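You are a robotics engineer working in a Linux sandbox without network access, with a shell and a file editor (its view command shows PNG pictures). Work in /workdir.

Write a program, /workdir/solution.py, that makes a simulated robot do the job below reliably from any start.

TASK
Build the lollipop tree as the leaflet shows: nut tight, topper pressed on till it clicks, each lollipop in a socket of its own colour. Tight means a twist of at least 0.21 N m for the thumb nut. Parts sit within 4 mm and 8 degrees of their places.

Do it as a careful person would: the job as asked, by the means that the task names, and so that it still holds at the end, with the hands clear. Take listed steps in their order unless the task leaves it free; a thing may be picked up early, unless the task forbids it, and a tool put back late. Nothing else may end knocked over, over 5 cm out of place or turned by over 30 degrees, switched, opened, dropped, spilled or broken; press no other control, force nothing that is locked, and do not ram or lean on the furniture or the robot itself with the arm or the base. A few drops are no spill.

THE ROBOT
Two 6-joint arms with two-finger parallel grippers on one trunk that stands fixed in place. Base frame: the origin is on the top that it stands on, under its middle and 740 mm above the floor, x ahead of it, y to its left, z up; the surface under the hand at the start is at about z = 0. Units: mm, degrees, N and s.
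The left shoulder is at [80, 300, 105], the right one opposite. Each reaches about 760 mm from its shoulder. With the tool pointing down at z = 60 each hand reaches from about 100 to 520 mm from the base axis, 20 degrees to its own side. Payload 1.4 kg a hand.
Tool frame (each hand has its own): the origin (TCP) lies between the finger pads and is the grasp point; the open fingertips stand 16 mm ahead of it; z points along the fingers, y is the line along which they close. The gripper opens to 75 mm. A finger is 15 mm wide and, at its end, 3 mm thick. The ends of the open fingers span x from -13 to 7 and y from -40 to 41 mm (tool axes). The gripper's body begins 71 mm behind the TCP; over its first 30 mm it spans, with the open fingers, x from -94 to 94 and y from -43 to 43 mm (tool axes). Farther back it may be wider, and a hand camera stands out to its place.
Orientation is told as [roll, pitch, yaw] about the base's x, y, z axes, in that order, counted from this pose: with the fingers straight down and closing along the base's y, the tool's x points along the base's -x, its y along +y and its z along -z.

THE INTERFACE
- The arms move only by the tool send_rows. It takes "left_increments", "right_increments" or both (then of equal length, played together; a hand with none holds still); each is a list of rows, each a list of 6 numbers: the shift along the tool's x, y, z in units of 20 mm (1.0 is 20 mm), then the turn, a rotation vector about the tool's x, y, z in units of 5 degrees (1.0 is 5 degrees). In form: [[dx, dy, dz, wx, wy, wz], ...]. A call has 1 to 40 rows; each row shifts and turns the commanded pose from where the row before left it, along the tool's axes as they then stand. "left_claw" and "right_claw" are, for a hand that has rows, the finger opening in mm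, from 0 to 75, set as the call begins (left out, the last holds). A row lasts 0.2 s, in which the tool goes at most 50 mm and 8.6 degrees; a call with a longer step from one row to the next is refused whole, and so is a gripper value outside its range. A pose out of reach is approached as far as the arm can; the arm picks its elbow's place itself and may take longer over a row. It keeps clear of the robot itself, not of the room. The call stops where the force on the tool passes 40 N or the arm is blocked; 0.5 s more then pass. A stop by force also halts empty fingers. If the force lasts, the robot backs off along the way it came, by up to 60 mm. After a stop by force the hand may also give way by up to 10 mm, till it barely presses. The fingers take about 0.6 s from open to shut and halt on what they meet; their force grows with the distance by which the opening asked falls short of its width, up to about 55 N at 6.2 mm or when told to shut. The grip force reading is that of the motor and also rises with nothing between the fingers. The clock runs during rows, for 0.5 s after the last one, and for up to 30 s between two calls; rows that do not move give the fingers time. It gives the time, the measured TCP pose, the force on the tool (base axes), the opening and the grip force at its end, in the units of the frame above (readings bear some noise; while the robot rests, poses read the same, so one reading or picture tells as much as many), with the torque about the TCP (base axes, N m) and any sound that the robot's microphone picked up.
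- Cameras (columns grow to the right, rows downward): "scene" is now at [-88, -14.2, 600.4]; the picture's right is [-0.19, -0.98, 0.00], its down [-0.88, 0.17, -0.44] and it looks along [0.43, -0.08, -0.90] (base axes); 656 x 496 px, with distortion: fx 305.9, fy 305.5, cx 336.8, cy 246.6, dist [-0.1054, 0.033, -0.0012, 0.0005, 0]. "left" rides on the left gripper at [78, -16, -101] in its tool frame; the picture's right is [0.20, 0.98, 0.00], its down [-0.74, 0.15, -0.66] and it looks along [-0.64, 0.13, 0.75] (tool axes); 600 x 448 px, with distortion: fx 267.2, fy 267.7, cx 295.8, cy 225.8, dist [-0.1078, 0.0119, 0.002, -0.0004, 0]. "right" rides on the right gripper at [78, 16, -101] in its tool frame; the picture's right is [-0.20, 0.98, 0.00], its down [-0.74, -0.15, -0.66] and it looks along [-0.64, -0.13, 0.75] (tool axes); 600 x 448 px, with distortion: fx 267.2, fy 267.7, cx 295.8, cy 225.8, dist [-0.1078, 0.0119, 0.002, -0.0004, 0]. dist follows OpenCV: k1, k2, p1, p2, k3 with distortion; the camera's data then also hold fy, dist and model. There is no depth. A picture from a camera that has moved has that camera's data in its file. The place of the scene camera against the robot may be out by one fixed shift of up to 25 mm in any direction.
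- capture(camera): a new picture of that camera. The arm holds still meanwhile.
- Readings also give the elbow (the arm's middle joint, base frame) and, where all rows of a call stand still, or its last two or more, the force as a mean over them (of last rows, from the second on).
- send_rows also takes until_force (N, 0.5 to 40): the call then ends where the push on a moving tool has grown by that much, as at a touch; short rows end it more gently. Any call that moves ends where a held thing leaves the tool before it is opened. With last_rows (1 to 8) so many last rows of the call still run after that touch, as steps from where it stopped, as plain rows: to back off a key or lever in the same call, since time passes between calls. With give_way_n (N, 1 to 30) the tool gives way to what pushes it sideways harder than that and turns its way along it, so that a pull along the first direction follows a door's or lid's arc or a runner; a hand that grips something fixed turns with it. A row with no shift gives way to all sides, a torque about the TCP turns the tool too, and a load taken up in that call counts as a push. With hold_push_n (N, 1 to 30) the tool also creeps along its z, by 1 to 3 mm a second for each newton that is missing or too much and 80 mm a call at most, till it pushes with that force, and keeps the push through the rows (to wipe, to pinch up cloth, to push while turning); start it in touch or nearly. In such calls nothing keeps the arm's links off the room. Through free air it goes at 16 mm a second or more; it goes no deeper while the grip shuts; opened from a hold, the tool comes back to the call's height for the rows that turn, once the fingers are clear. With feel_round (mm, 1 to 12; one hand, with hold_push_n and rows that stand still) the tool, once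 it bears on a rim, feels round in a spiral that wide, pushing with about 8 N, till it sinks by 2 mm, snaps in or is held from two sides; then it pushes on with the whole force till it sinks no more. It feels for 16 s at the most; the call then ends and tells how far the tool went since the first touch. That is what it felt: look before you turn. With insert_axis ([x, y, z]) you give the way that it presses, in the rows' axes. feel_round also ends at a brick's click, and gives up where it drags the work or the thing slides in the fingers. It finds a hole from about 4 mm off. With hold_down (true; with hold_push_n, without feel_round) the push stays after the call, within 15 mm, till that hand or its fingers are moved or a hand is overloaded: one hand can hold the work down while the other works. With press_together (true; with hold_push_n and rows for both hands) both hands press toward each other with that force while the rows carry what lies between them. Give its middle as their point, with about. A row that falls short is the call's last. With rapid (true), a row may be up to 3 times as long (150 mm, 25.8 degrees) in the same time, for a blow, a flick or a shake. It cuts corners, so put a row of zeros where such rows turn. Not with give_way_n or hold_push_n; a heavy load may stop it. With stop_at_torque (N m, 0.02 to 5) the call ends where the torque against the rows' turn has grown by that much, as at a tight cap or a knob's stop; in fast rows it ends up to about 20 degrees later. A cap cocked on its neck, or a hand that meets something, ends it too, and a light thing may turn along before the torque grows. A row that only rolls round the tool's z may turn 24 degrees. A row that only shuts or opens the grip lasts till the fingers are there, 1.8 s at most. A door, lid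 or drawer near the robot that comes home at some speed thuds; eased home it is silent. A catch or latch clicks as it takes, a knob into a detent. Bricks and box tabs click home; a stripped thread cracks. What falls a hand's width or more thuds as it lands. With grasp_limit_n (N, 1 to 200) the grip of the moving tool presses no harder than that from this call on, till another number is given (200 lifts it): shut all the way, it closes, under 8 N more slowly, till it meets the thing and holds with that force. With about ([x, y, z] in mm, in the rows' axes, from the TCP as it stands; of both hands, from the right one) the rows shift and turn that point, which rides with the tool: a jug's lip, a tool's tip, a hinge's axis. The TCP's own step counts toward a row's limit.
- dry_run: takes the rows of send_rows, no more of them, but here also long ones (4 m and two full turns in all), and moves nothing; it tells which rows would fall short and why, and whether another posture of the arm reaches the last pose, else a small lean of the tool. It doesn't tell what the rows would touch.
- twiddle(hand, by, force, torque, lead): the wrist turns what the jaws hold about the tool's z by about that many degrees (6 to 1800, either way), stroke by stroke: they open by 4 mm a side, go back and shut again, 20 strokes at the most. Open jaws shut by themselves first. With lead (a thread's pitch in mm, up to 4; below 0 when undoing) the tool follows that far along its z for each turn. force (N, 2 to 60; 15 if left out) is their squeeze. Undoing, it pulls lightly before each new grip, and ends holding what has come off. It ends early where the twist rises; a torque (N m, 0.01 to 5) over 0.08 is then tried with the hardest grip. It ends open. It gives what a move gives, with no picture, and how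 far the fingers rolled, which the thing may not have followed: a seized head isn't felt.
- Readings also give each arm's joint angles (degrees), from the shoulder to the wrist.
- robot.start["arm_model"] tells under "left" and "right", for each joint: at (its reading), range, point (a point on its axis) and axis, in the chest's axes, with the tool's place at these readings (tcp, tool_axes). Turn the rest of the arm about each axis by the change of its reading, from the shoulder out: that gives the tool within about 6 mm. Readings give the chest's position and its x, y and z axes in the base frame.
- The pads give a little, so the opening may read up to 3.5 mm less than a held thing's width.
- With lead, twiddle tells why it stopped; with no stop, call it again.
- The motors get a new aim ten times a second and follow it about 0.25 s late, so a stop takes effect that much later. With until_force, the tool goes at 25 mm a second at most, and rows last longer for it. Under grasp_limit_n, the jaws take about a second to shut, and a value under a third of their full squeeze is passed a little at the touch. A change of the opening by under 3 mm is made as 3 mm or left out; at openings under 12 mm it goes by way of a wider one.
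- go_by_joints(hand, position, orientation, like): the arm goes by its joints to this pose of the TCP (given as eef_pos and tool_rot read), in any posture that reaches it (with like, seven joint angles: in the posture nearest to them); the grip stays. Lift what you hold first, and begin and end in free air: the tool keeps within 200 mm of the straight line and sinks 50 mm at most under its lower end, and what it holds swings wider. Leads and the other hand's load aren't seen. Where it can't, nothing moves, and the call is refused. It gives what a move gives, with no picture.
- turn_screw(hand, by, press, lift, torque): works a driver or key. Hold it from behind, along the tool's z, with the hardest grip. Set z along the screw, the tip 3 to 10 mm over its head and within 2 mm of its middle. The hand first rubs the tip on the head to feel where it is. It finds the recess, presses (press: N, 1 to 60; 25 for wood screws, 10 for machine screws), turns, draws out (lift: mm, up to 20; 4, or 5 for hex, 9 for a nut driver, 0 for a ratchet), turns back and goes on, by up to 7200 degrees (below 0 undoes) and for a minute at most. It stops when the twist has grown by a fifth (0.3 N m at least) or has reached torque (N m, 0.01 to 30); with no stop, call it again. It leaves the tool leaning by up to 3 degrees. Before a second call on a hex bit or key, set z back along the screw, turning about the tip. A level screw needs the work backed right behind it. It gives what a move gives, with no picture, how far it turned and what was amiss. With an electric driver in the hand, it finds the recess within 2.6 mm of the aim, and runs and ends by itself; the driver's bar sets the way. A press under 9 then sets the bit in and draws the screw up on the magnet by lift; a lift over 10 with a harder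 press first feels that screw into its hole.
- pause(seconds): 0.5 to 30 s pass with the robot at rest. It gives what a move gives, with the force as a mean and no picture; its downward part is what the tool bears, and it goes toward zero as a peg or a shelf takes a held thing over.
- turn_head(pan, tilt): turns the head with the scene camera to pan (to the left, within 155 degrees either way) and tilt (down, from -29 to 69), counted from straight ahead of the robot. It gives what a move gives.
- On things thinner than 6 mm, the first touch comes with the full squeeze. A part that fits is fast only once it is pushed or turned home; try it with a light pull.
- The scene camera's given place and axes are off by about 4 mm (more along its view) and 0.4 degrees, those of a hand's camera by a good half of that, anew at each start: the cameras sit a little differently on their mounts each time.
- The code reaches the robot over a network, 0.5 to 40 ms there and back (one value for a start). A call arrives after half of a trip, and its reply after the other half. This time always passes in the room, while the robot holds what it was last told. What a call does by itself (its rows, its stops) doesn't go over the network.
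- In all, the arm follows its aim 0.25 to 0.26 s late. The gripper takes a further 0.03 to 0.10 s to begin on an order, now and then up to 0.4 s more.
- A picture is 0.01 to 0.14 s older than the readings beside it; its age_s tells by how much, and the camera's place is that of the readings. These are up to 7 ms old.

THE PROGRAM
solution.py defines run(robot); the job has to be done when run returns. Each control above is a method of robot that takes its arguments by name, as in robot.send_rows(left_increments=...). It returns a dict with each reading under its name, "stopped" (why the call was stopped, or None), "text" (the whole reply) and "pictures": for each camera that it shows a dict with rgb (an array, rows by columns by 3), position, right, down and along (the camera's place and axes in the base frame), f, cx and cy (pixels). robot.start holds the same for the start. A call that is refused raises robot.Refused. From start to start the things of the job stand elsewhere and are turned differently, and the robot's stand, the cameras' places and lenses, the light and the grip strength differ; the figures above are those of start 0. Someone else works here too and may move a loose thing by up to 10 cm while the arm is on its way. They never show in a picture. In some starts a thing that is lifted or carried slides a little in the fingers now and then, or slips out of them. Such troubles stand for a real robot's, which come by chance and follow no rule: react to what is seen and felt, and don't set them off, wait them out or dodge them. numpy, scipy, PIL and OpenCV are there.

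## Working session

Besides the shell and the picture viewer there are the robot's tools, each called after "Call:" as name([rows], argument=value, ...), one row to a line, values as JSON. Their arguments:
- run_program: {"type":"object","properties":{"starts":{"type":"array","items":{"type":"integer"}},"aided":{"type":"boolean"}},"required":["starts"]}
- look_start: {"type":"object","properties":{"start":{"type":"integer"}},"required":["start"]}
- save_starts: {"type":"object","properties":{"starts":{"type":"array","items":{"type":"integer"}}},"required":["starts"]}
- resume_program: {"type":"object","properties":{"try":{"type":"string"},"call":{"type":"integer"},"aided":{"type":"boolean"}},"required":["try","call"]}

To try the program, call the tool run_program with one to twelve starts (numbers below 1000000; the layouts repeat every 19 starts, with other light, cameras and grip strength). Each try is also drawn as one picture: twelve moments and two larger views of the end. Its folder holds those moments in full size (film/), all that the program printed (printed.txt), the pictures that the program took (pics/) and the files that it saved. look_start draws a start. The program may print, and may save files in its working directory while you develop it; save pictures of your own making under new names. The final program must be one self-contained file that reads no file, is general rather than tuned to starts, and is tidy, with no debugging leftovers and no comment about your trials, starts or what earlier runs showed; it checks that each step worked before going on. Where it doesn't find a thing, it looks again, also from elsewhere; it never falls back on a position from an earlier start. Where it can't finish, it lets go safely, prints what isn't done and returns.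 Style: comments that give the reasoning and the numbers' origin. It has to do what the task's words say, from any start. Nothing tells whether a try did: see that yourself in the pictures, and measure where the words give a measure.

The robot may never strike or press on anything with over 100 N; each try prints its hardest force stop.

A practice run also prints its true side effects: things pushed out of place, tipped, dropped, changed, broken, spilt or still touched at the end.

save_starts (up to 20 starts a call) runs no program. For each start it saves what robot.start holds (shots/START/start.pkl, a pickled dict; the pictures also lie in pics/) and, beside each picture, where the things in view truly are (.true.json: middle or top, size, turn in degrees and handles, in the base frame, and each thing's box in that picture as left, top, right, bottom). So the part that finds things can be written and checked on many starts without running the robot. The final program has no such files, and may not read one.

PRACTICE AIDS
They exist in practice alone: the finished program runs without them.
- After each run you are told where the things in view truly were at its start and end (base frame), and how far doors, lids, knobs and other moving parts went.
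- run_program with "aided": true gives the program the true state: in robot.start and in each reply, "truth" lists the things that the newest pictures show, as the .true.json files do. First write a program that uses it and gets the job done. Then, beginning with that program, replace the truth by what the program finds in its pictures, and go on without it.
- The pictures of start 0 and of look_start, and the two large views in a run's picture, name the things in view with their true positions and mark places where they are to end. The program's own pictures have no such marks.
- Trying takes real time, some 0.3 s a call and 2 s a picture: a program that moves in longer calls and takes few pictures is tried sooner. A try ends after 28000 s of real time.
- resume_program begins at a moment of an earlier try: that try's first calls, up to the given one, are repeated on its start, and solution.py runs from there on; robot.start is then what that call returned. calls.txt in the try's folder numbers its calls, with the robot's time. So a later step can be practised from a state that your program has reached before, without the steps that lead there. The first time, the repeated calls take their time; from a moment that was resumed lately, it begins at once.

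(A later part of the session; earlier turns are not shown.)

Call:
run_program(starts=[1,2,3,4,5,6,7,8,9,10], aided=true)

```text
start 1: the program ran to its end; ended at 884 s after 422 calls; force stops 0; side effects: none; picture: runs/030_start1/film.png
truly, at the start (base frame, mm): short sleeve middle [444.0, -15.0, 11.0], turned 132.0 degrees; long sleeve middle [458.0, 39.0, 23.0], turned 174.0 degrees; large tier middle [302.0, 40.0, 15.0], turned -90.0 degrees; small tier middle [279.0, -363.0, 15.0], turned -2.0 degrees; red lollipop middle [222.0, 326.0, 9.0], turned 124.0 degrees; yellow lollipop middle [107.0, -451.0, 9.0], turned 173.0 degrees; red lollipop middle [450.0, -247.0, 9.0], turned -73.0 degrees; yellow lollipop middle [150.0, 66.0, 9.0], turned 105.0 degrees; red lollipop middle [451.0, -640.0, 9.0], turned -72.0 degrees; yellow lollipop middle [394.0, -340.0, 9.0], turned 62.0 degrees; red lollipop middle [319.0, 321.0, 9.0], turned 34.0 degrees; yellow lollipop middle [135.0, 175.0, 9.0], turned -46.0 degrees; green lollipop middle [296.0, -662.0, 9.0], turned -81.0 degrees; purple lollipop middle [453.0, 279.0, 9.0], turned 6.0 degrees; orange lollipop middle [144.0, -558.0, 9.0], turned 52.0 degrees; green lollipop middle [475.0, 141.0, 9.0], turned -67.0 degrees
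truly, at the end (base frame, mm): large tier middle [305.0, -170.0, 59.0], turned 84.0 degrees; small tier middle [305.0, -170.0, 120.0], turned -96.0 degrees; red lollipop middle [222.0, 326.0, 9.0], turned 124.0 degrees; red lollipop middle [450.0, -247.0, 9.0], turned -73.0 degrees; yellow lollipop middle [150.0, 66.0, 9.0], turned 105.0 degrees; red lollipop middle [451.0, -640.0, 9.0], turned -72.0 degrees; yellow lollipop middle [394.0, -340.0, 9.0], turned 62.0 degrees; red lollipop middle [319.0, 321.0, 9.0], turned 34.0 degrees; yellow lollipop middle [135.0, 175.0, 9.0], turned -46.0 degrees; green lollipop middle [296.0, -662.0, 9.0], turned -81.0 degrees; purple lollipop middle [453.0, 279.0, 9.0], turned 6.0 degrees; orange lollipop middle [144.0, -558.0, 9.0], turned 52.0 degrees; green lollipop middle [475.0, 141.0, 9.0], turned -67.0 degrees; purple lollipop middle [523.0, -528.0, 9.0], turned 89.0 degrees; orange lollipop middle [188.0, -236.0, 9.0], turned -14.0 degrees; thumb nut middle [262.0, 9.0, 7.0], turned 101.0 degrees
Trying again: the nut slipped out of the fingers.
Trying again: the tree isn't where it was.
Trying again: the nut doesn't go onto the post.
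Trying again: the nut doesn't go onto the post.
Trying again: the nut doesn't go onto the post.
Giving up: the nut doesn't go onto the post.
Not done: the nut; the topper; the lower lollipops; the upper lollipops

start 2: the program ran to its end; ended at 2548 s after 1403 calls; force stops 0; side effects: none; picture: runs/030_start2/film.png
truly, at the start (base frame, mm): short sleeve middle [425.0, 16.0, 11.0], turned 164.0 degrees; long sleeve middle [223.0, 279.0, 23.0], turned -40.0 degrees; large tier middle [348.0, 337.0, 15.0], turned -89.0 degrees; small tier middle [157.0, 93.0, 15.0], turned 105.0 degrees; red lollipop middle [264.0, 606.0, 9.0], turned -57.0 degrees; yellow lollipop middle [298.0, -390.0, 9.0], turned 141.0 degrees; red lollipop middle [532.0, -162.0, 9.0], turned 33.0 degrees; yellow lollipop middle [549.0, 505.0, 9.0], turned -5.0 degrees; red lollipop middle [274.0, -299.0, 9.0], turned 94.0 degrees; yellow lollipop middle [279.0, -121.0, 9.0], turned 89.0 degrees; red lollipop middle [187.0, 353.0, 8.0], turned 159.0 degrees; yellow lollipop middle [136.0, 416.0, 9.0], turned -153.0 degrees; green lollipop middle [280.0, -41.0, 9.0], turned -38.0 degrees; purple lollipop middle [555.0, 448.0, 9.0], turned -77.0 degrees; orange lollipop middle [410.0, -129.0, 9.0], turned 41.0 degrees; green lollipop middle [501.0, 599.0, 9.0], turned -114.0 degrees
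truly, at the end (base frame, mm): large tier middle [312.0, 125.0, 59.0], turned 89.0 degrees; small tier middle [312.0, 125.0, 120.0], turned -92.0 degrees; red lollipop middle [311.0, 40.0, 94.0], turned 64.0 degrees; yellow lollipop middle [252.0, 186.0, 94.0], turned 159.0 degrees; red lollipop middle [397.0, 125.0, 94.0], turned 154.0 degrees; yellow lollipop middle [251.0, 65.0, 94.0], turned 49.0 degrees; red lollipop middle [227.0, 126.0, 94.0], turned 166.0 degrees; yellow lollipop middle [371.0, 64.0, 94.0], turned 172.0 degrees; red lollipop middle [312.0, 210.0, 94.0], turned 174.0 degrees; yellow lollipop middle [372.0, 185.0, 94.0], turned 51.0 degrees; green lollipop middle [311.0, 70.0, 155.0], turned 66.0 degrees; purple lollipop middle [265.0, 154.0, 155.0], turned 21.0 degrees; orange lollipop middle [263.0, 99.0, 155.0], turned 142.0 degrees; green lollipop middle [313.0, 180.0, 155.0], turned 83.0 degrees; purple lollipop middle [359.0, 97.0, 155.0], turned 123.0 degrees; orange lollipop middle [360.0, 151.0, 155.0], turned 53.0 degrees
Trying again: a straight move leaves the arm's reach.
Trying again: a place is out of the arm's reach.
Trying again: a place is out of the arm's reach.
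Trying again: a place is out of the arm's reach.
The tree is built.

start 3: the program ran to its end; ended at 2557 s after 1411 calls; force stops 0; side effects: none; picture: runs/030_start3/film.png
truly, at the start (base frame, mm): short sleeve middle [441.0, 7.0, 11.0], turned 8.0 degrees; long sleeve middle [417.0, 288.0, 23.0], turned -114.0 degrees; large tier middle [292.0, 247.0, 15.0], turned -87.0 degrees; small tier middle [357.0, -130.0, 15.0], turned -166.0 degrees; red lollipop middle [482.0, 401.0, 9.0], turned -67.0 degrees; yellow lollipop middle [162.0, -224.0, 9.0], turned -96.0 degrees; red lollipop middle [215.0, -324.0, 8.0], turned -9.0 degrees; yellow lollipop middle [91.0, 151.0, 9.0], turned 30.0 degrees; red lollipop middle [135.0, -73.0, 9.0], turned -138.0 degrees; yellow lollipop middle [296.0, -261.0, 8.0], turned -101.0 degrees; red lollipop middle [407.0, 520.0, 9.0], turned -78.0 degrees; yellow lollipop middle [448.0, 170.0, 9.0], turned 91.0 degrees; green lollipop middle [236.0, -233.0, 8.0], turned 96.0 degrees; orange lollipop middle [491.0, -271.0, 9.0], turned 71.0 degrees; green lollipop middle [477.0, 258.0, 9.0], turned -12.0 degrees; purple lollipop middle [457.0, -427.0, 9.0], turned 151.0 degrees
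truly, at the end (base frame, mm): long sleeve middle [312.0, 25.0, 82.0], turned -172.0 degrees; large tier middle [312.0, 25.0, 59.0], turned 88.0 degrees; small tier middle [312.0, 25.0, 120.0], turned -92.0 degrees; red lollipop middle [309.0, -60.0, 94.0], turned 63.0 degrees; yellow lollipop middle [250.0, -33.0, 94.0], turned 15.0 degrees; red lollipop middle [227.0, 29.0, 94.0], turned -157.0 degrees; yellow lollipop middle [375.0, 83.0, 94.0], turned 64.0 degrees; red lollipop middle [397.0, 22.0, 94.0], turned 129.0 degrees; yellow lollipop middle [296.0, -261.0, 9.0], turned -101.0 degrees; red lollipop middle [315.0, 110.0, 94.0], turned 62.0 degrees; yellow lollipop middle [370.0, -37.0, 94.0], turned 72.0 degrees; green lollipop middle [221.0, -41.0, 8.0], turned -176.0 degrees; purple lollipop middle [228.0, 443.0, 8.0], turned 134.0 degrees; orange lollipop middle [361.0, 51.0, 155.0], turned 153.0 degrees; green lollipop middle [310.0, -30.0, 155.0], turned 42.0 degrees; purple lollipop middle [359.0, -4.0, 155.0], turned 118.0 degrees
Trying again: the nut doesn't go onto the post.
Trying again: the arm can't get there.
Trying again: a move was refused: row 1 steps farther than a row can; nothing moved.
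Trying again: no hand can take the yellow lollipop.
Trying again: no hand can take the yellow lollipop.
Trying again: no hand can take the yellow lollipop.
Trying again: no hand can take the yellow lollipop.
Trying again: no hand can take the yellow lollipop.
Leaving it for now: no hand can take the yellow lollipop.
Trying again: no hand can take the green lollipop.
Trying again: no hand can take the green lollipop.
dev cap

start 4: the program ran to its end; ended at 2343 s after 1315 calls; force stops 1, the hardest at 42 N; side effects: none; picture: runs/030_start4/film.png
truly, at the start (base frame, mm): short sleeve middle [194.0, -10.0, 11.0], turned -178.0 degrees; long sleeve middle [559.0, 236.0, 23.0], turned 157.0 degrees; large tier middle [312.0, 3.0, 15.0], turned 93.0 degrees; small tier middle [271.0, -388.0, 15.0], turned -88.0 degrees; red lollipop middle [412.0, 136.0, 9.0], turned -61.0 degrees; yellow lollipop middle [313.0, -633.0, 9.0], turned -106.0 degrees; red lollipop middle [449.0, -419.0, 9.0], turned 87.0 degrees; yellow lollipop middle [319.0, 346.0, 9.0], turned -70.0 degrees; red lollipop middle [465.0, -307.0, 9.0], turned -15.0 degrees; yellow lollipop middle [101.0, -511.0, 9.0], turned -89.0 degrees; red lollipop middle [497.0, 196.0, 9.0], turned -11.0 degrees; yellow lollipop middle [438.0, 280.0, 9.0], turned -174.0 degrees; green lollipop middle [350.0, -301.0, 9.0], turned 95.0 degrees; purple lollipop middle [541.0, 104.0, 9.0], turned -85.0 degrees; orange lollipop middle [368.0, -398.0, 9.0], turned -175.0 degrees; green lollipop middle [53.0, 132.0, 9.0], turned 56.0 degrees
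truly, at the end (base frame, mm): long sleeve middle [312.0, -175.0, 82.0], turned 59.0 degrees; large tier middle [312.0, -175.0, 59.0], turned -91.0 degrees; small tier middle [312.0, -175.0, 120.0], turned 88.0 degrees; red lollipop middle [398.0, -176.0, 94.0], turned 24.0 degrees; yellow lollipop middle [373.0, -115.0, 94.0], turned 21.0 degrees; red lollipop middle [314.0, -90.0, 94.0], turned 114.0 degrees; yellow lollipop middle [253.0, -114.0, 94.0], turned 4.0 degrees; red lollipop middle [311.0, -260.0, 94.0], turned 67.0 degrees; yellow lollipop middle [372.0, -235.0, 94.0], turned 109.0 degrees; red lollipop middle [227.0, -174.0, 94.0], turned -24.0 degrees; yellow lollipop middle [251.0, -234.0, 94.0], turned 31.0 degrees; green lollipop middle [314.0, -120.0, 155.0], turned 98.0 degrees; purple lollipop middle [265.0, -146.0, 155.0], turned 73.0 degrees; orange lollipop middle [361.0, -149.0, 155.0], turned 50.0 degrees; green lollipop middle [310.0, -230.0, 155.0], turned 58.0 degrees; purple lollipop middle [359.0, -204.0, 155.0], turned 123.0 degrees
Trying again: the yellow lollipop slipped out of the fingers.
Trying again: the yellow lollipop sits badly in the fingers.
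The tree is built.

start 5: the program ran to its end; ended at 825 s after 393 calls; force stops 0; side effects: none; picture: runs/030_start5/film.png
truly, at the start (base frame, mm): short sleeve middle [153.0, -207.0, 11.0], turned -40.0 degrees; long sleeve middle [585.0, 162.0, 23.0], turned -142.0 degrees; large tier middle [294.0, 34.0, 15.0], turned 179.0 degrees; small tier middle [210.0, -355.0, 15.0], turned 35.0 degrees; red lollipop middle [150.0, -99.0, 9.0], turned 117.0 degrees; yellow lollipop middle [446.0, -284.0, 9.0], turned -22.0 degrees; red lollipop middle [499.0, -509.0, 9.0], turned -158.0 degrees; yellow lollipop middle [169.0, 198.0, 9.0], turned -149.0 degrees; red lollipop middle [383.0, -679.0, 9.0], turned -38.0 degrees; yellow lollipop middle [331.0, -587.0, 8.0], turned -57.0 degrees; red lollipop middle [416.0, -4.0, 9.0], turned 1.0 degrees; yellow lollipop middle [489.0, 93.0, 9.0], turned -104.0 degrees; green lollipop middle [360.0, -397.0, 9.0], turned -163.0 degrees; purple lollipop middle [506.0, 250.0, 9.0], turned 41.0 degrees; orange lollipop middle [189.0, -558.0, 9.0], turned -39.0 degrees; green lollipop middle [309.0, 285.0, 9.0], turned 96.0 degrees
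truly, at the end (base frame, mm): short sleeve middle [311.0, -175.0, 33.0], turned 128.0 degrees; long sleeve middle [585.0, 162.0, 23.0], turned -142.0 degrees; large tier middle [428.0, -275.0, 16.0], turned -72.0 degrees; small tier middle [210.0, -355.0, 15.0], turned 35.0 degrees; red lollipop middle [150.0, -99.0, 9.0], turned 117.0 degrees; red lollipop middle [499.0, -509.0, 9.0], turned -158.0 degrees; yellow lollipop middle [169.0, 198.0, 9.0], turned -149.0 degrees; red lollipop middle [383.0, -679.0, 9.0], turned -38.0 degrees; yellow lollipop middle [331.0, -587.0, 8.0], turned -57.0 degrees; red lollipop middle [416.0, -4.0, 9.0], turned 1.0 degrees; yellow lollipop middle [489.0, 93.0, 9.0], turned -104.0 degrees; green lollipop middle [360.0, -397.0, 9.0], turned -163.0 degrees; purple lollipop middle [506.0, 250.0, 9.0], turned 41.0 degrees; orange lollipop middle [189.0, -558.0, 9.0], turned -39.0 degrees; green lollipop middle [309.0, 285.0, 9.0], turned 96.0 degrees; purple lollipop middle [384.0, -583.0, 8.0], turned -71.0 degrees
Trying again: the large tier doesn't go onto the post.
Trying again: the large tier doesn't go onto the post.
Trying again: the large tier doesn't go onto the post.
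Trying again: the large tier slipped out of the fingers.
Trying again: the large tier couldn't be found or taken.
Giving up: the large tier couldn't be found or taken.
Not done: the sleeves and tiers; the nut; the topper; the lower lollipops; the upper lollipops

start 6: the program ran to its end; ended at 1948 s after 1062 calls; force stops 0; side effects: lt pop is still touched; picture: runs/030_start6/film.png
truly, at the start (base frame, mm): short sleeve middle [560.0, 486.0, 11.0], turned -179.0 degrees; long sleeve middle [460.0, 394.0, 23.0], turned 104.0 degrees; large tier middle [285.0, 433.0, 15.0], turned -86.0 degrees; small tier middle [264.0, 41.0, 15.0], turned -70.0 degrees; red lollipop middle [96.0, 565.0, 9.0], turned -22.0 degrees; yellow lollipop middle [497.0, 86.0, 8.0], turned -27.0 degrees; red lollipop middle [115.0, -62.0, 9.0], turned -164.0 degrees; yellow lollipop middle [442.0, 464.0, 9.0], turned 133.0 degrees; red lollipop middle [475.0, -81.0, 9.0], turned -108.0 degrees; yellow lollipop middle [539.0, -158.0, 9.0], turned 93.0 degrees; red lollipop middle [512.0, 489.0, 9.0], turned 14.0 degrees; yellow lollipop middle [299.0, 623.0, 23.0], turned -47.0 degrees; green lollipop middle [435.0, 165.0, 9.0], turned -178.0 degrees; purple lollipop middle [443.0, 675.0, 8.0], turned 42.0 degrees; orange lollipop middle [254.0, -272.0, 9.0], turned 28.0 degrees; green lollipop middle [445.0, 293.0, 9.0], turned 116.0 degrees
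truly, at the end (base frame, mm): long sleeve middle [311.0, 225.0, 82.0], turned 115.0 degrees; large tier middle [312.0, 225.0, 59.0], turned 89.0 degrees; small tier middle [312.0, 225.0, 120.0], turned 89.0 degrees; red lollipop middle [313.0, 310.0, 94.0], turned 106.0 degrees; yellow lollipop middle [373.0, 285.0, 94.0], turned 115.0 degrees; red lollipop middle [397.0, 224.0, 94.0], turned 144.0 degrees; yellow lollipop middle [253.0, 286.0, 94.0], turned 165.0 degrees; red lollipop middle [227.0, 226.0, 94.0], turned 164.0 degrees; yellow lollipop middle [252.0, 165.0, 94.0], turned -158.0 degrees; red lollipop middle [312.0, 140.0, 94.0], turned 64.0 degrees; yellow lollipop middle [372.0, 164.0, 94.0], turned -62.0 degrees; green lollipop middle [435.0, 165.0, 9.0], turned -178.0 degrees; orange lollipop middle [112.0, 307.0, 251.0], turned -148.0 degrees; green lollipop middle [313.0, 280.0, 155.0], turned 73.0 degrees; purple lollipop middle [405.0, 27.0, 8.0], turned -164.0 degrees; thumb nut middle [312.0, 225.0, 128.0], turned 11.0 degrees
Trying again: the arm can't get there.
Trying again: the arm met something on its way.
Trying again: a place is out of the arm's reach.
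While clearing the hands: a place is out of the arm's reach.
Not done: the upper lollipops
~~~~~~~~~~~~~~~^^^
  File "solution.py", line 614, in go
    if self.arm.sweep(self.route(goal), 0.6 if self.arm.load else 1.0):
                      ~~~~~~~~~~^^^^^^
  File "solution.py", line 591, in route
    if free(*ends):
       ~~~~^^^^^^^
  File "solution.py", line 586, in free
    q = a + (b - a) * np.linspace(0, 1, 2 + int(norm((b - a) * LEVERS) / 12))[:, None]
                                            ~~~^^^^^^^^^^^^^^^^^^^^^^^^^^^^^
ValueError: cannot convert float NaN to integer

start 7: the program ran to its end; ended at 2165 s after 1176 calls; force stops 0; side effects: none; picture: runs/030_start7/film.png
truly, at the start (base frame, mm): short sleeve middle [469.0, 509.0, 11.0], turned 121.0 degrees; long sleeve middle [417.0, 323.0, 23.0], turned 100.0 degrees; large tier middle [220.0, 332.0, 15.0], turned 174.0 degrees; small tier middle [285.0, -24.0, 15.0], turned -10.0 degrees; red lollipop middle [543.0, 431.0, 9.0], turned -169.0 degrees; yellow lollipop middle [126.0, -136.0, 9.0], turned 93.0 degrees; red lollipop middle [448.0, -323.0, 9.0], turned 131.0 degrees; yellow lollipop middle [473.0, 379.0, 9.0], turned 0.0 degrees; red lollipop middle [547.0, -178.0, 9.0], turned 133.0 degrees; yellow lollipop middle [148.0, -15.0, 9.0], turned 60.0 degrees; red lollipop middle [423.0, 249.0, 9.0], turned 121.0 degrees; yellow lollipop middle [305.0, 614.0, 9.0], turned 144.0 degrees; green lollipop middle [435.0, -21.0, 9.0], turned 116.0 degrees; purple lollipop middle [175.0, 548.0, 9.0], turned 156.0 degrees; orange lollipop middle [208.0, -346.0, 9.0], turned -26.0 degrees; green lollipop middle [345.0, 238.0, 9.0], turned 44.0 degrees
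truly, at the end (base frame, mm): long sleeve middle [313.0, 125.0, 82.0], turned 12.0 degrees; large tier middle [312.0, 125.0, 59.0], turned -91.0 degrees; small tier middle [312.0, 125.0, 120.0], turned -91.0 degrees; red lollipop middle [397.0, 123.0, 94.0], turned 24.0 degrees; yellow lollipop middle [372.0, 65.0, 94.0], turned 105.0 degrees; red lollipop middle [227.0, 127.0, 94.0], turned -156.0 degrees; yellow lollipop middle [374.0, 184.0, 94.0], turned 28.0 degrees; red lollipop middle [311.0, 40.0, 94.0], turned 84.0 degrees; yellow lollipop middle [253.0, 186.0, 94.0], turned -45.0 degrees; red lollipop middle [313.0, 210.0, 94.0], turned 102.0 degrees; yellow lollipop middle [251.0, 66.0, 94.0], turned 65.0 degrees; green lollipop middle [392.0, 86.0, 15.0], turned -79.0 degrees; purple lollipop middle [358.0, 96.0, 155.0], turned 64.0 degrees; orange lollipop middle [360.0, 151.0, 155.0], turned 137.0 degrees; green lollipop middle [345.0, 238.0, 9.0], turned 44.0 degrees; purple lollipop middle [453.0, -81.0, 9.0], turned 71.0 degrees
Trying again: the yellow lollipop slipped out of the fingers.
Trying again: the green lollipop slipped out of the fingers.
Trying again: no hand can take the green lollipop.
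Trying again: no hand can take the green lollipop.
Trying again: no hand can take the green lollipop.
Trying again: no hand can take the green lollipop.
Leaving it for now: no hand can take the green lollipop.
Trying again: no hand can take the green lollipop.
Trying again: no hand can take the green lollipop.
Trying again: no hand can take the green lollipop.
Trying again: no hand can take the green lollipop.
dev cap

start 8: the program ran to its end; ended at 1170 s after 647 calls; force stops 0; side effects: lt pop is still touched; picture: runs/030_start8/film.png
truly, at the start (base frame, mm): short sleeve middle [385.0, -169.0, 11.0], turned -16.0 degrees; long sleeve middle [425.0, 320.0, 23.0], turned -93.0 degrees; large tier middle [289.0, 232.0, 15.0], turned -88.0 degrees; small tier middle [295.0, -155.0, 15.0], turned -89.0 degrees; red lollipop middle [269.0, 514.0, 9.0], turned 70.0 degrees; yellow lollipop middle [476.0, -385.0, 9.0], turned 40.0 degrees; red lollipop middle [234.0, -440.0, 9.0], turned 85.0 degrees; yellow lollipop middle [619.0, 362.0, 9.0], turned -3.0 degrees; red lollipop middle [345.0, -360.0, 8.0], turned -102.0 degrees; yellow lollipop middle [432.0, 6.0, 9.0], turned 63.0 degrees; red lollipop middle [517.0, 320.0, 9.0], turned 167.0 degrees; yellow lollipop middle [393.0, 518.0, 9.0], turned 5.0 degrees; green lollipop middle [113.0, -59.0, 9.0], turned -109.0 degrees; purple lollipop middle [438.0, 237.0, 9.0], turned 85.0 degrees; orange lollipop middle [477.0, -165.0, 9.0], turned 4.0 degrees; green lollipop middle [435.0, 156.0, 9.0], turned 56.0 degrees
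truly, at the end (base frame, mm): long sleeve middle [313.0, 26.0, 82.0], turned -158.0 degrees; large tier middle [312.0, 26.0, 59.0], turned -92.0 degrees; small tier middle [313.0, 26.0, 120.0], turned -93.0 degrees; red lollipop middle [269.0, 514.0, 9.0], turned 70.0 degrees; yellow lollipop middle [370.0, -36.0, 94.0], turned 134.0 degrees; red lollipop middle [234.0, -440.0, 9.0], turned 85.0 degrees; yellow lollipop middle [619.0, 362.0, 9.0], turned -3.0 degrees; red lollipop middle [345.0, -360.0, 8.0], turned -102.0 degrees; yellow lollipop middle [429.0, 10.0, 67.0], turned 51.0 degrees; red lollipop middle [517.0, 320.0, 9.0], turned 167.0 degrees; yellow lollipop middle [374.0, 84.0, 94.0], turned 46.0 degrees; green lollipop middle [113.0, -59.0, 9.0], turned -109.0 degrees; purple lollipop middle [438.0, 237.0, 9.0], turned 85.0 degrees; orange lollipop middle [477.0, -165.0, 9.0], turned 4.0 degrees; green lollipop middle [435.0, 156.0, 9.0], turned 56.0 degrees; purple lollipop middle [165.0, -256.0, 9.0], turned 176.0 degrees
Trying again: there is no room to lay the yellow lollipop down.
Trying again: there is no room to lay the yellow lollipop down.
Trying again: there is no room to lay the yellow lollipop down.
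Trying again: there is no room to lay the yellow lollipop down.
Trying again: there is no room to lay the yellow lollipop down.
Leaving it for now: there is no room to lay the yellow lollipop down.
Trying again: there is no room to lay the yellow lollipop down.
Trying again: there is no room to lay the yellow lollipop down.
Trying again: there is no room to lay the yellow lollipop down.
Trying again: there is no room to lay the yellow lollipop down.
Trying again: there is no room to lay the yellow lollipop down.
Giving up: there is no room to lay the yellow lollipop down.
While clearing the hands: there is no room to lay the yellow lollipop down.
dev cap

start 9: the program ran to its end; ended at 1368 s after 695 calls; force stops 0; side effects: none; picture: runs/030_start9/film.png
truly, at the start (base frame, mm): short sleeve middle [417.0, 474.0, 11.0], turned -165.0 degrees; long sleeve middle [471.0, 99.0, 23.0], turned 82.0 degrees; large tier middle [228.0, 321.0, 15.0], turned -78.0 degrees; small tier middle [161.0, -80.0, 15.0], turned 9.0 degrees; red lollipop middle [520.0, 418.0, 9.0], turned -110.0 degrees; yellow lollipop middle [492.0, -128.0, 9.0], turned -70.0 degrees; red lollipop middle [467.0, -12.0, 9.0], turned 21.0 degrees; yellow lollipop middle [419.0, 603.0, 9.0], turned -53.0 degrees; red lollipop middle [348.0, -336.0, 9.0], turned 47.0 degrees; yellow lollipop middle [225.0, -270.0, 9.0], turned 64.0 degrees; red lollipop middle [131.0, 534.0, 9.0], turned 169.0 degrees; yellow lollipop middle [266.0, 626.0, 8.0], turned -75.0 degrees; green lollipop middle [303.0, -7.0, 9.0], turned 82.0 degrees; purple lollipop middle [400.0, 274.0, 9.0], turned 155.0 degrees; orange lollipop middle [271.0, -147.0, 9.0], turned 76.0 degrees;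 green lollipop middle [430.0, 325.0, 9.0], turned -122.0 degrees
truly, at the end (base frame, mm): large tier middle [312.0, 125.0, 59.0], turned 88.0 degrees; small tier middle [312.0, 125.0, 120.0], turned 91.0 degrees; red lollipop middle [520.0, 418.0, 9.0], turned -110.0 degrees; yellow lollipop middle [492.0, -128.0, 9.0], turned -70.0 degrees; red lollipop middle [467.0, -12.0, 9.0], turned 21.0 degrees; yellow lollipop middle [419.0, 603.0, 9.0], turned -53.0 degrees; red lollipop middle [348.0, -336.0, 9.0], turned 47.0 degrees; yellow lollipop middle [225.0, -270.0, 9.0], turned 64.0 degrees; red lollipop middle [131.0, 534.0, 9.0], turned 169.0 degrees; yellow lollipop middle [266.0, 626.0, 8.0], turned -75.0 degrees; green lollipop middle [303.0, -7.0, 9.0], turned 82.0 degrees; purple lollipop middle [400.0, 274.0, 9.0], turned 155.0 degrees; orange lollipop middle [271.0, -147.0, 9.0], turned 76.0 degrees; green lollipop middle [430.0, 325.0, 9.0], turned -122.0 degrees; purple lollipop middle [475.0, -241.0, 9.0], turned -10.0 degrees; orange lollipop middle [134.0, 60.0, 9.0], turned 59.0 degrees
Trying again: the nut doesn't go onto the post.
Trying again: the nut doesn't go onto the post.
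Trying again: the fingers missed the topper.
Trying again: the fingers missed the topper.
Trying again: the fingers missed the topper.
Trying again: the fingers missed the topper.
Trying again: the fingers missed the topper.
Giving up: the fingers missed the topper.
Not done: the topper; the lower lollipops; the upper lollipops

start 10: the program ran to its end; ended at 1133 s after 583 calls; force stops 0; side effects: none; picture: runs/030_start10/film.png
truly, at the start (base frame, mm): short sleeve middle [460.0, 441.0, 11.0], turned 121.0 degrees; long sleeve middle [575.0, 394.0, 23.0], turned 111.0 degrees; large tier middle [327.0, 355.0, 15.0], turned -91.0 degrees; small tier middle [341.0, -86.0, 15.0], turned 173.0 degrees; red lollipop middle [531.0, 480.0, 9.0], turned -168.0 degrees; yellow lollipop middle [312.0, -344.0, 9.0], turned 70.0 degrees; red lollipop middle [442.0, -14.0, 9.0], turned 178.0 degrees; yellow lollipop middle [187.0, 283.0, 9.0], turned -177.0 degrees; red lollipop middle [460.0, 100.0, 9.0], turned -110.0 degrees; yellow lollipop middle [114.0, -92.0, 9.0], turned 36.0 degrees; red lollipop middle [488.0, 574.0, 9.0], turned 136.0 degrees; yellow lollipop middle [311.0, 632.0, 9.0], turned -112.0 degrees; green lollipop middle [306.0, -273.0, 23.0], turned 151.0 degrees; purple lollipop middle [165.0, 570.0, 9.0], turned -58.0 degrees; orange lollipop middle [466.0, -253.0, 8.0], turned 125.0 degrees; green lollipop middle [466.0, 253.0, 9.0], turned 22.0 degrees
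truly, at the end (base frame, mm): short sleeve middle [245.0, 5.0, 14.0], turned -65.0 degrees; long sleeve middle [575.0, 394.0, 23.0], turned 111.0 degrees; large tier middle [327.0, 355.0, 15.0], turned -91.0 degrees; small tier middle [341.0, -86.0, 15.0], turned 173.0 degrees; red lollipop middle [531.0, 480.0, 9.0], turned -168.0 degrees; yellow lollipop middle [312.0, -344.0, 9.0], turned 70.0 degrees; red lollipop middle [442.0, -14.0, 9.0], turned 178.0 degrees; yellow lollipop middle [187.0, 283.0, 9.0], turned -177.0 degrees; red lollipop middle [460.0, 100.0, 9.0], turned -110.0 degrees; yellow lollipop middle [114.0, -92.0, 9.0], turned 36.0 degrees; red lollipop middle [488.0, 574.0, 9.0], turned 136.0 degrees; yellow lollipop middle [311.0, 632.0, 9.0], turned -112.0 degrees; green lollipop middle [306.0, -273.0, 23.0], turned 151.0 degrees; purple lollipop middle [165.0, 570.0, 9.0], turned -58.0 degrees; orange lollipop middle [466.0, -253.0, 8.0], turned 125.0 degrees; green lollipop middle [460.0, 270.0, 8.0], turned 25.0 degrees
Trying again: the short sleeve slipped out of the fingers.
Trying again: the short sleeve couldn't be found or taken.
Trying again: the short sleeve couldn't be found or taken.
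Trying again: the short sleeve doesn't go onto the post.
Trying again: the short sleeve doesn't go onto the post.
Giving up: the short sleeve doesn't go onto the post.
Not done: the sleeves and tiers; the nut; the topper; the lower lollipops; the upper lollipops
```

```bash
cd /workdir; for k in 1 2 3 4 5 6 7 8 9 10; do echo == $k; grep -E "TROUBLE|lost|end" runs/030_start$k/log.txt | cut -c1-170; grep ck_ runs/030_start$k/log.txt | tail -1; done
```

```text
== 1
185 TROUBLE the nut slipped out of the fingers ['fit', 'slip_on', 'bring', 'reach', 'travel', 'go', 'sweep', 'play']
230 TROUBLE the tree isn't where it was ['fit', 'slip_on']
294 TROUBLE the nut doesn't go onto the post ['fit', 'slip_on']
353 TROUBLE the nut doesn't go onto the post ['fit', 'slip_on']
415 TROUBLE the nut doesn't go onto the post ['fit', 'slip_on']
422 end 1629 cpu 57 rss 209
173 ck_173_smalltier.pkl clock 344 real 785
== 2
73 lost ['nut']
993 TROUBLE a straight move leaves the arm's reach ['fit', 'plant', 'back_out', 'line']
1043 TROUBLE a place is out of the arm's reach ['fit', 'plant', 'bring', 'reach', 'travel']
1070 TROUBLE a place is out of the arm's reach ['fit', 'plant', 'bring', 'reach', 'travel']
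1103 TROUBLE a place is out of the arm's reach ['fit', 'plant', 'bring', 'reach', 'travel']
1403 end 4704 cpu 127 rss 209
1377 ck_1377_lollipop.pkl clock 2465 real 4602
== 3
233 TROUBLE the nut doesn't go onto the post ['fit', 'slip_on']
671 lost ['red lollipop']
764 TROUBLE the arm can't get there ['fit', 'plant', 'line_up', 'settle', 'line']
899 TROUBLE a move was refused: row 1 steps farther than a row can; nothing moved ['fit', 'plant', 'fetch', 'shift_aside', 'lay_down', 'reach', 'travel', 'go', 'sweep', '
1066 TROUBLE no hand can take the yellow lollipop ['fit', 'plant', 'fetch', 'shift_aside']
1076 TROUBLE no hand can take the yellow lollipop ['fit', 'plant', 'fetch', 'shift_aside']
1086 TROUBLE no hand can take the yellow lollipop ['fit', 'plant', 'fetch', 'shift_aside']
1096 TROUBLE no hand can take the yellow lollipop ['fit', 'plant', 'fetch', 'shift_aside']
1106 TROUBLE no hand can take the yellow lollipop ['fit', 'plant', 'fetch', 'shift_aside']
1198 lost ['orange lollipop']
1400 TROUBLE no hand can take the green lollipop ['fit', 'plant', 'fetch', 'shift_aside']
1410 TROUBLE no hand can take the green lollipop ['fit', 'plant', 'fetch', 'shift_aside']
1400 ck_1400_lollipop.pkl clock 2529 real 4311
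== 4
788 TROUBLE the yellow lollipop slipped out of the fingers ['fit', 'plant', 'fetch', 'pick', 'back_out', 'line', 'play']
807 lost ['144 mm rack', 'yellow lollipop']
850 TROUBLE the yellow lollipop sits badly in the fingers ['fit', 'plant', 'bring']
1315 end 4151 cpu 121 rss 267
1290 ck_1290_lollipop.pkl clock 2267 real 4056
== 5
146 TROUBLE the large tier doesn't go onto the post ['fit', 'slip_on']
221 TROUBLE the large tier doesn't go onto the post ['fit', 'slip_on']
300 TROUBLE the large tier doesn't go onto the post ['fit', 'slip_on']
301 TROUBLE the large tier slipped out of the fingers ['recover', 'free_hands', 'lay_down', 'reach', 'travel', 'go', 'sweep', 'play']
330 lost ['large tier']
338 lost ['large tier']
346 lost ['large tier']
354 lost ['large tier']
362 lost ['large tier']
370 lost ['large tier']
378 lost ['large tier']
386 lost ['large tier']
392 TROUBLE the large tier couldn't be found or taken ['fit', 'slip_on', 'fetch']
393 end 1365 cpu 60 rss 209
95 ck_95_shortsleeve.pkl clock 204 real 514
== 6
527 lost ['red lollipop']
634 lost ['192 mm rack']
712 TROUBLE the arm can't get there ['fit', 'plant', 'line_up', 'settle', 'line']
852 lost ['red lollipop']
1060 TROUBLE the arm met something on its way ['fit', 'plant', 'bring', 'reach', 'park', 'travel', 'go']
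1061 TROUBLE a place is out of the arm's reach ['recover', 'free_hands', 'lay_down', 'reach', 'travel']
1043 ck_1043_lollipop.pkl clock 1899 real 3500
== 7
629 TROUBLE the yellow lollipop slipped out of the fingers ['fit', 'plant', 'bring', 'reach', 'travel', 'go', 'sweep', 'play']
848 lost ['red lollipop']
1028 TROUBLE the green lollipop slipped out of the fingers ['fit', 'plant', 'fetch', 'shift_aside', 'lay_down', 'reach', 'travel', 'go', 'sweep', 'play']
1048 lost ['green lollipop']
1059 lost ['green lollipop']
1066 TROUBLE no hand can take the green lollipop ['fit', 'plant', 'fetch', 'shift_aside']
1075 TROUBLE no hand can take the green lollipop ['fit', 'plant', 'fetch', 'shift_aside']
1085 TROUBLE no hand can take the green lollipop ['fit', 'plant', 'fetch', 'shift_aside']
1095 TROUBLE no hand can take the green lollipop ['fit', 'plant', 'fetch', 'shift_aside']
1146 TROUBLE no hand can take the green lollipop ['fit', 'plant', 'fetch', 'shift_aside']
1156 TROUBLE no hand can take the green lollipop ['fit', 'plant', 'fetch', 'shift_aside']
1166 TROUBLE no hand can take the green lollipop ['fit', 'plant', 'fetch', 'shift_aside']
1176 TROUBLE no hand can take the green lollipop ['fit', 'plant', 'fetch', 'shift_aside']
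1146 ck_1146_lollipop.pkl clock 2070 real 3679
== 8
571 lost ['yellow lollipop']
647 TROUBLE there is no room to lay the yellow lollipop down ['fit', 'plant', 'fetch', 'shift_aside', 'lay_down']
647 TROUBLE there is no room to lay the yellow lollipop down ['recover', 'free_hands', 'lay_down']
647 TROUBLE there is no room to lay the yellow lollipop down ['recover', 'free_hands', 'lay_down']
647 TROUBLE there is no room to lay the yellow lollipop down ['recover', 'free_hands', 'lay_down']
647 TROUBLE there is no room to lay the yellow lollipop down ['recover', 'free_hands', 'lay_down']
647 TROUBLE there is no room to lay the yellow lollipop down ['recover', 'free_hands', 'lay_down']
647 TROUBLE there is no room to lay the yellow lollipop down ['recover', 'free_hands', 'lay_down']
647 TROUBLE there is no room to lay the yellow lollipop down ['recover', 'free_hands', 'lay_down']
647 TROUBLE there is no room to lay the yellow lollipop down ['recover', 'free_hands', 'lay_down']
647 TROUBLE there is no room to lay the yellow lollipop down ['recover', 'free_hands', 'lay_down']
635 ck_635_lollipop.pkl clock 1148 real 2229
== 9
233 TROUBLE the nut doesn't go onto the post ['fit', 'slip_on']
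297 TROUBLE the nut doesn't go onto the post ['fit', 'slip_on']
610 TROUBLE the fingers missed the topper ['press_topper']
628 TROUBLE the fingers missed the topper ['press_topper']
649 TROUBLE the fingers missed the topper ['press_topper']
670 TROUBLE the fingers missed the topper ['press_topper']
691 TROUBLE the fingers missed the topper ['press_topper']
695 end 2537 cpu 65 rss 209
601 ck_601_topper.pkl clock 1176 real 2343
== 10
79 TROUBLE the short sleeve slipped out of the fingers ['fit', 'slip_on', 'bring', 'reach', 'travel', 'go', 'sweep', 'play']
165 lost ['short sleeve']
173 lost ['short sleeve']
220 lost ['short sleeve']
262 lost ['short sleeve']
270 lost ['short sleeve']
276 TROUBLE the short sleeve couldn't be found or taken ['fit', 'slip_on', 'fetch']
314 lost ['short sleeve']
322 lost ['short sleeve']
330 lost ['short sleeve']
386 lost ['short sleeve']
432 TROUBLE the short sleeve couldn't be found or taken ['fit', 'slip_on', 'fetch']
502 TROUBLE the short sleeve doesn't go onto the post ['fit', 'slip_on']
576 TROUBLE the short sleeve doesn't go onto the post ['fit', 'slip_on']
583 end 1719 cpu 81 rss 208
60 ck_60_survey.pkl clock 106 real 374
```

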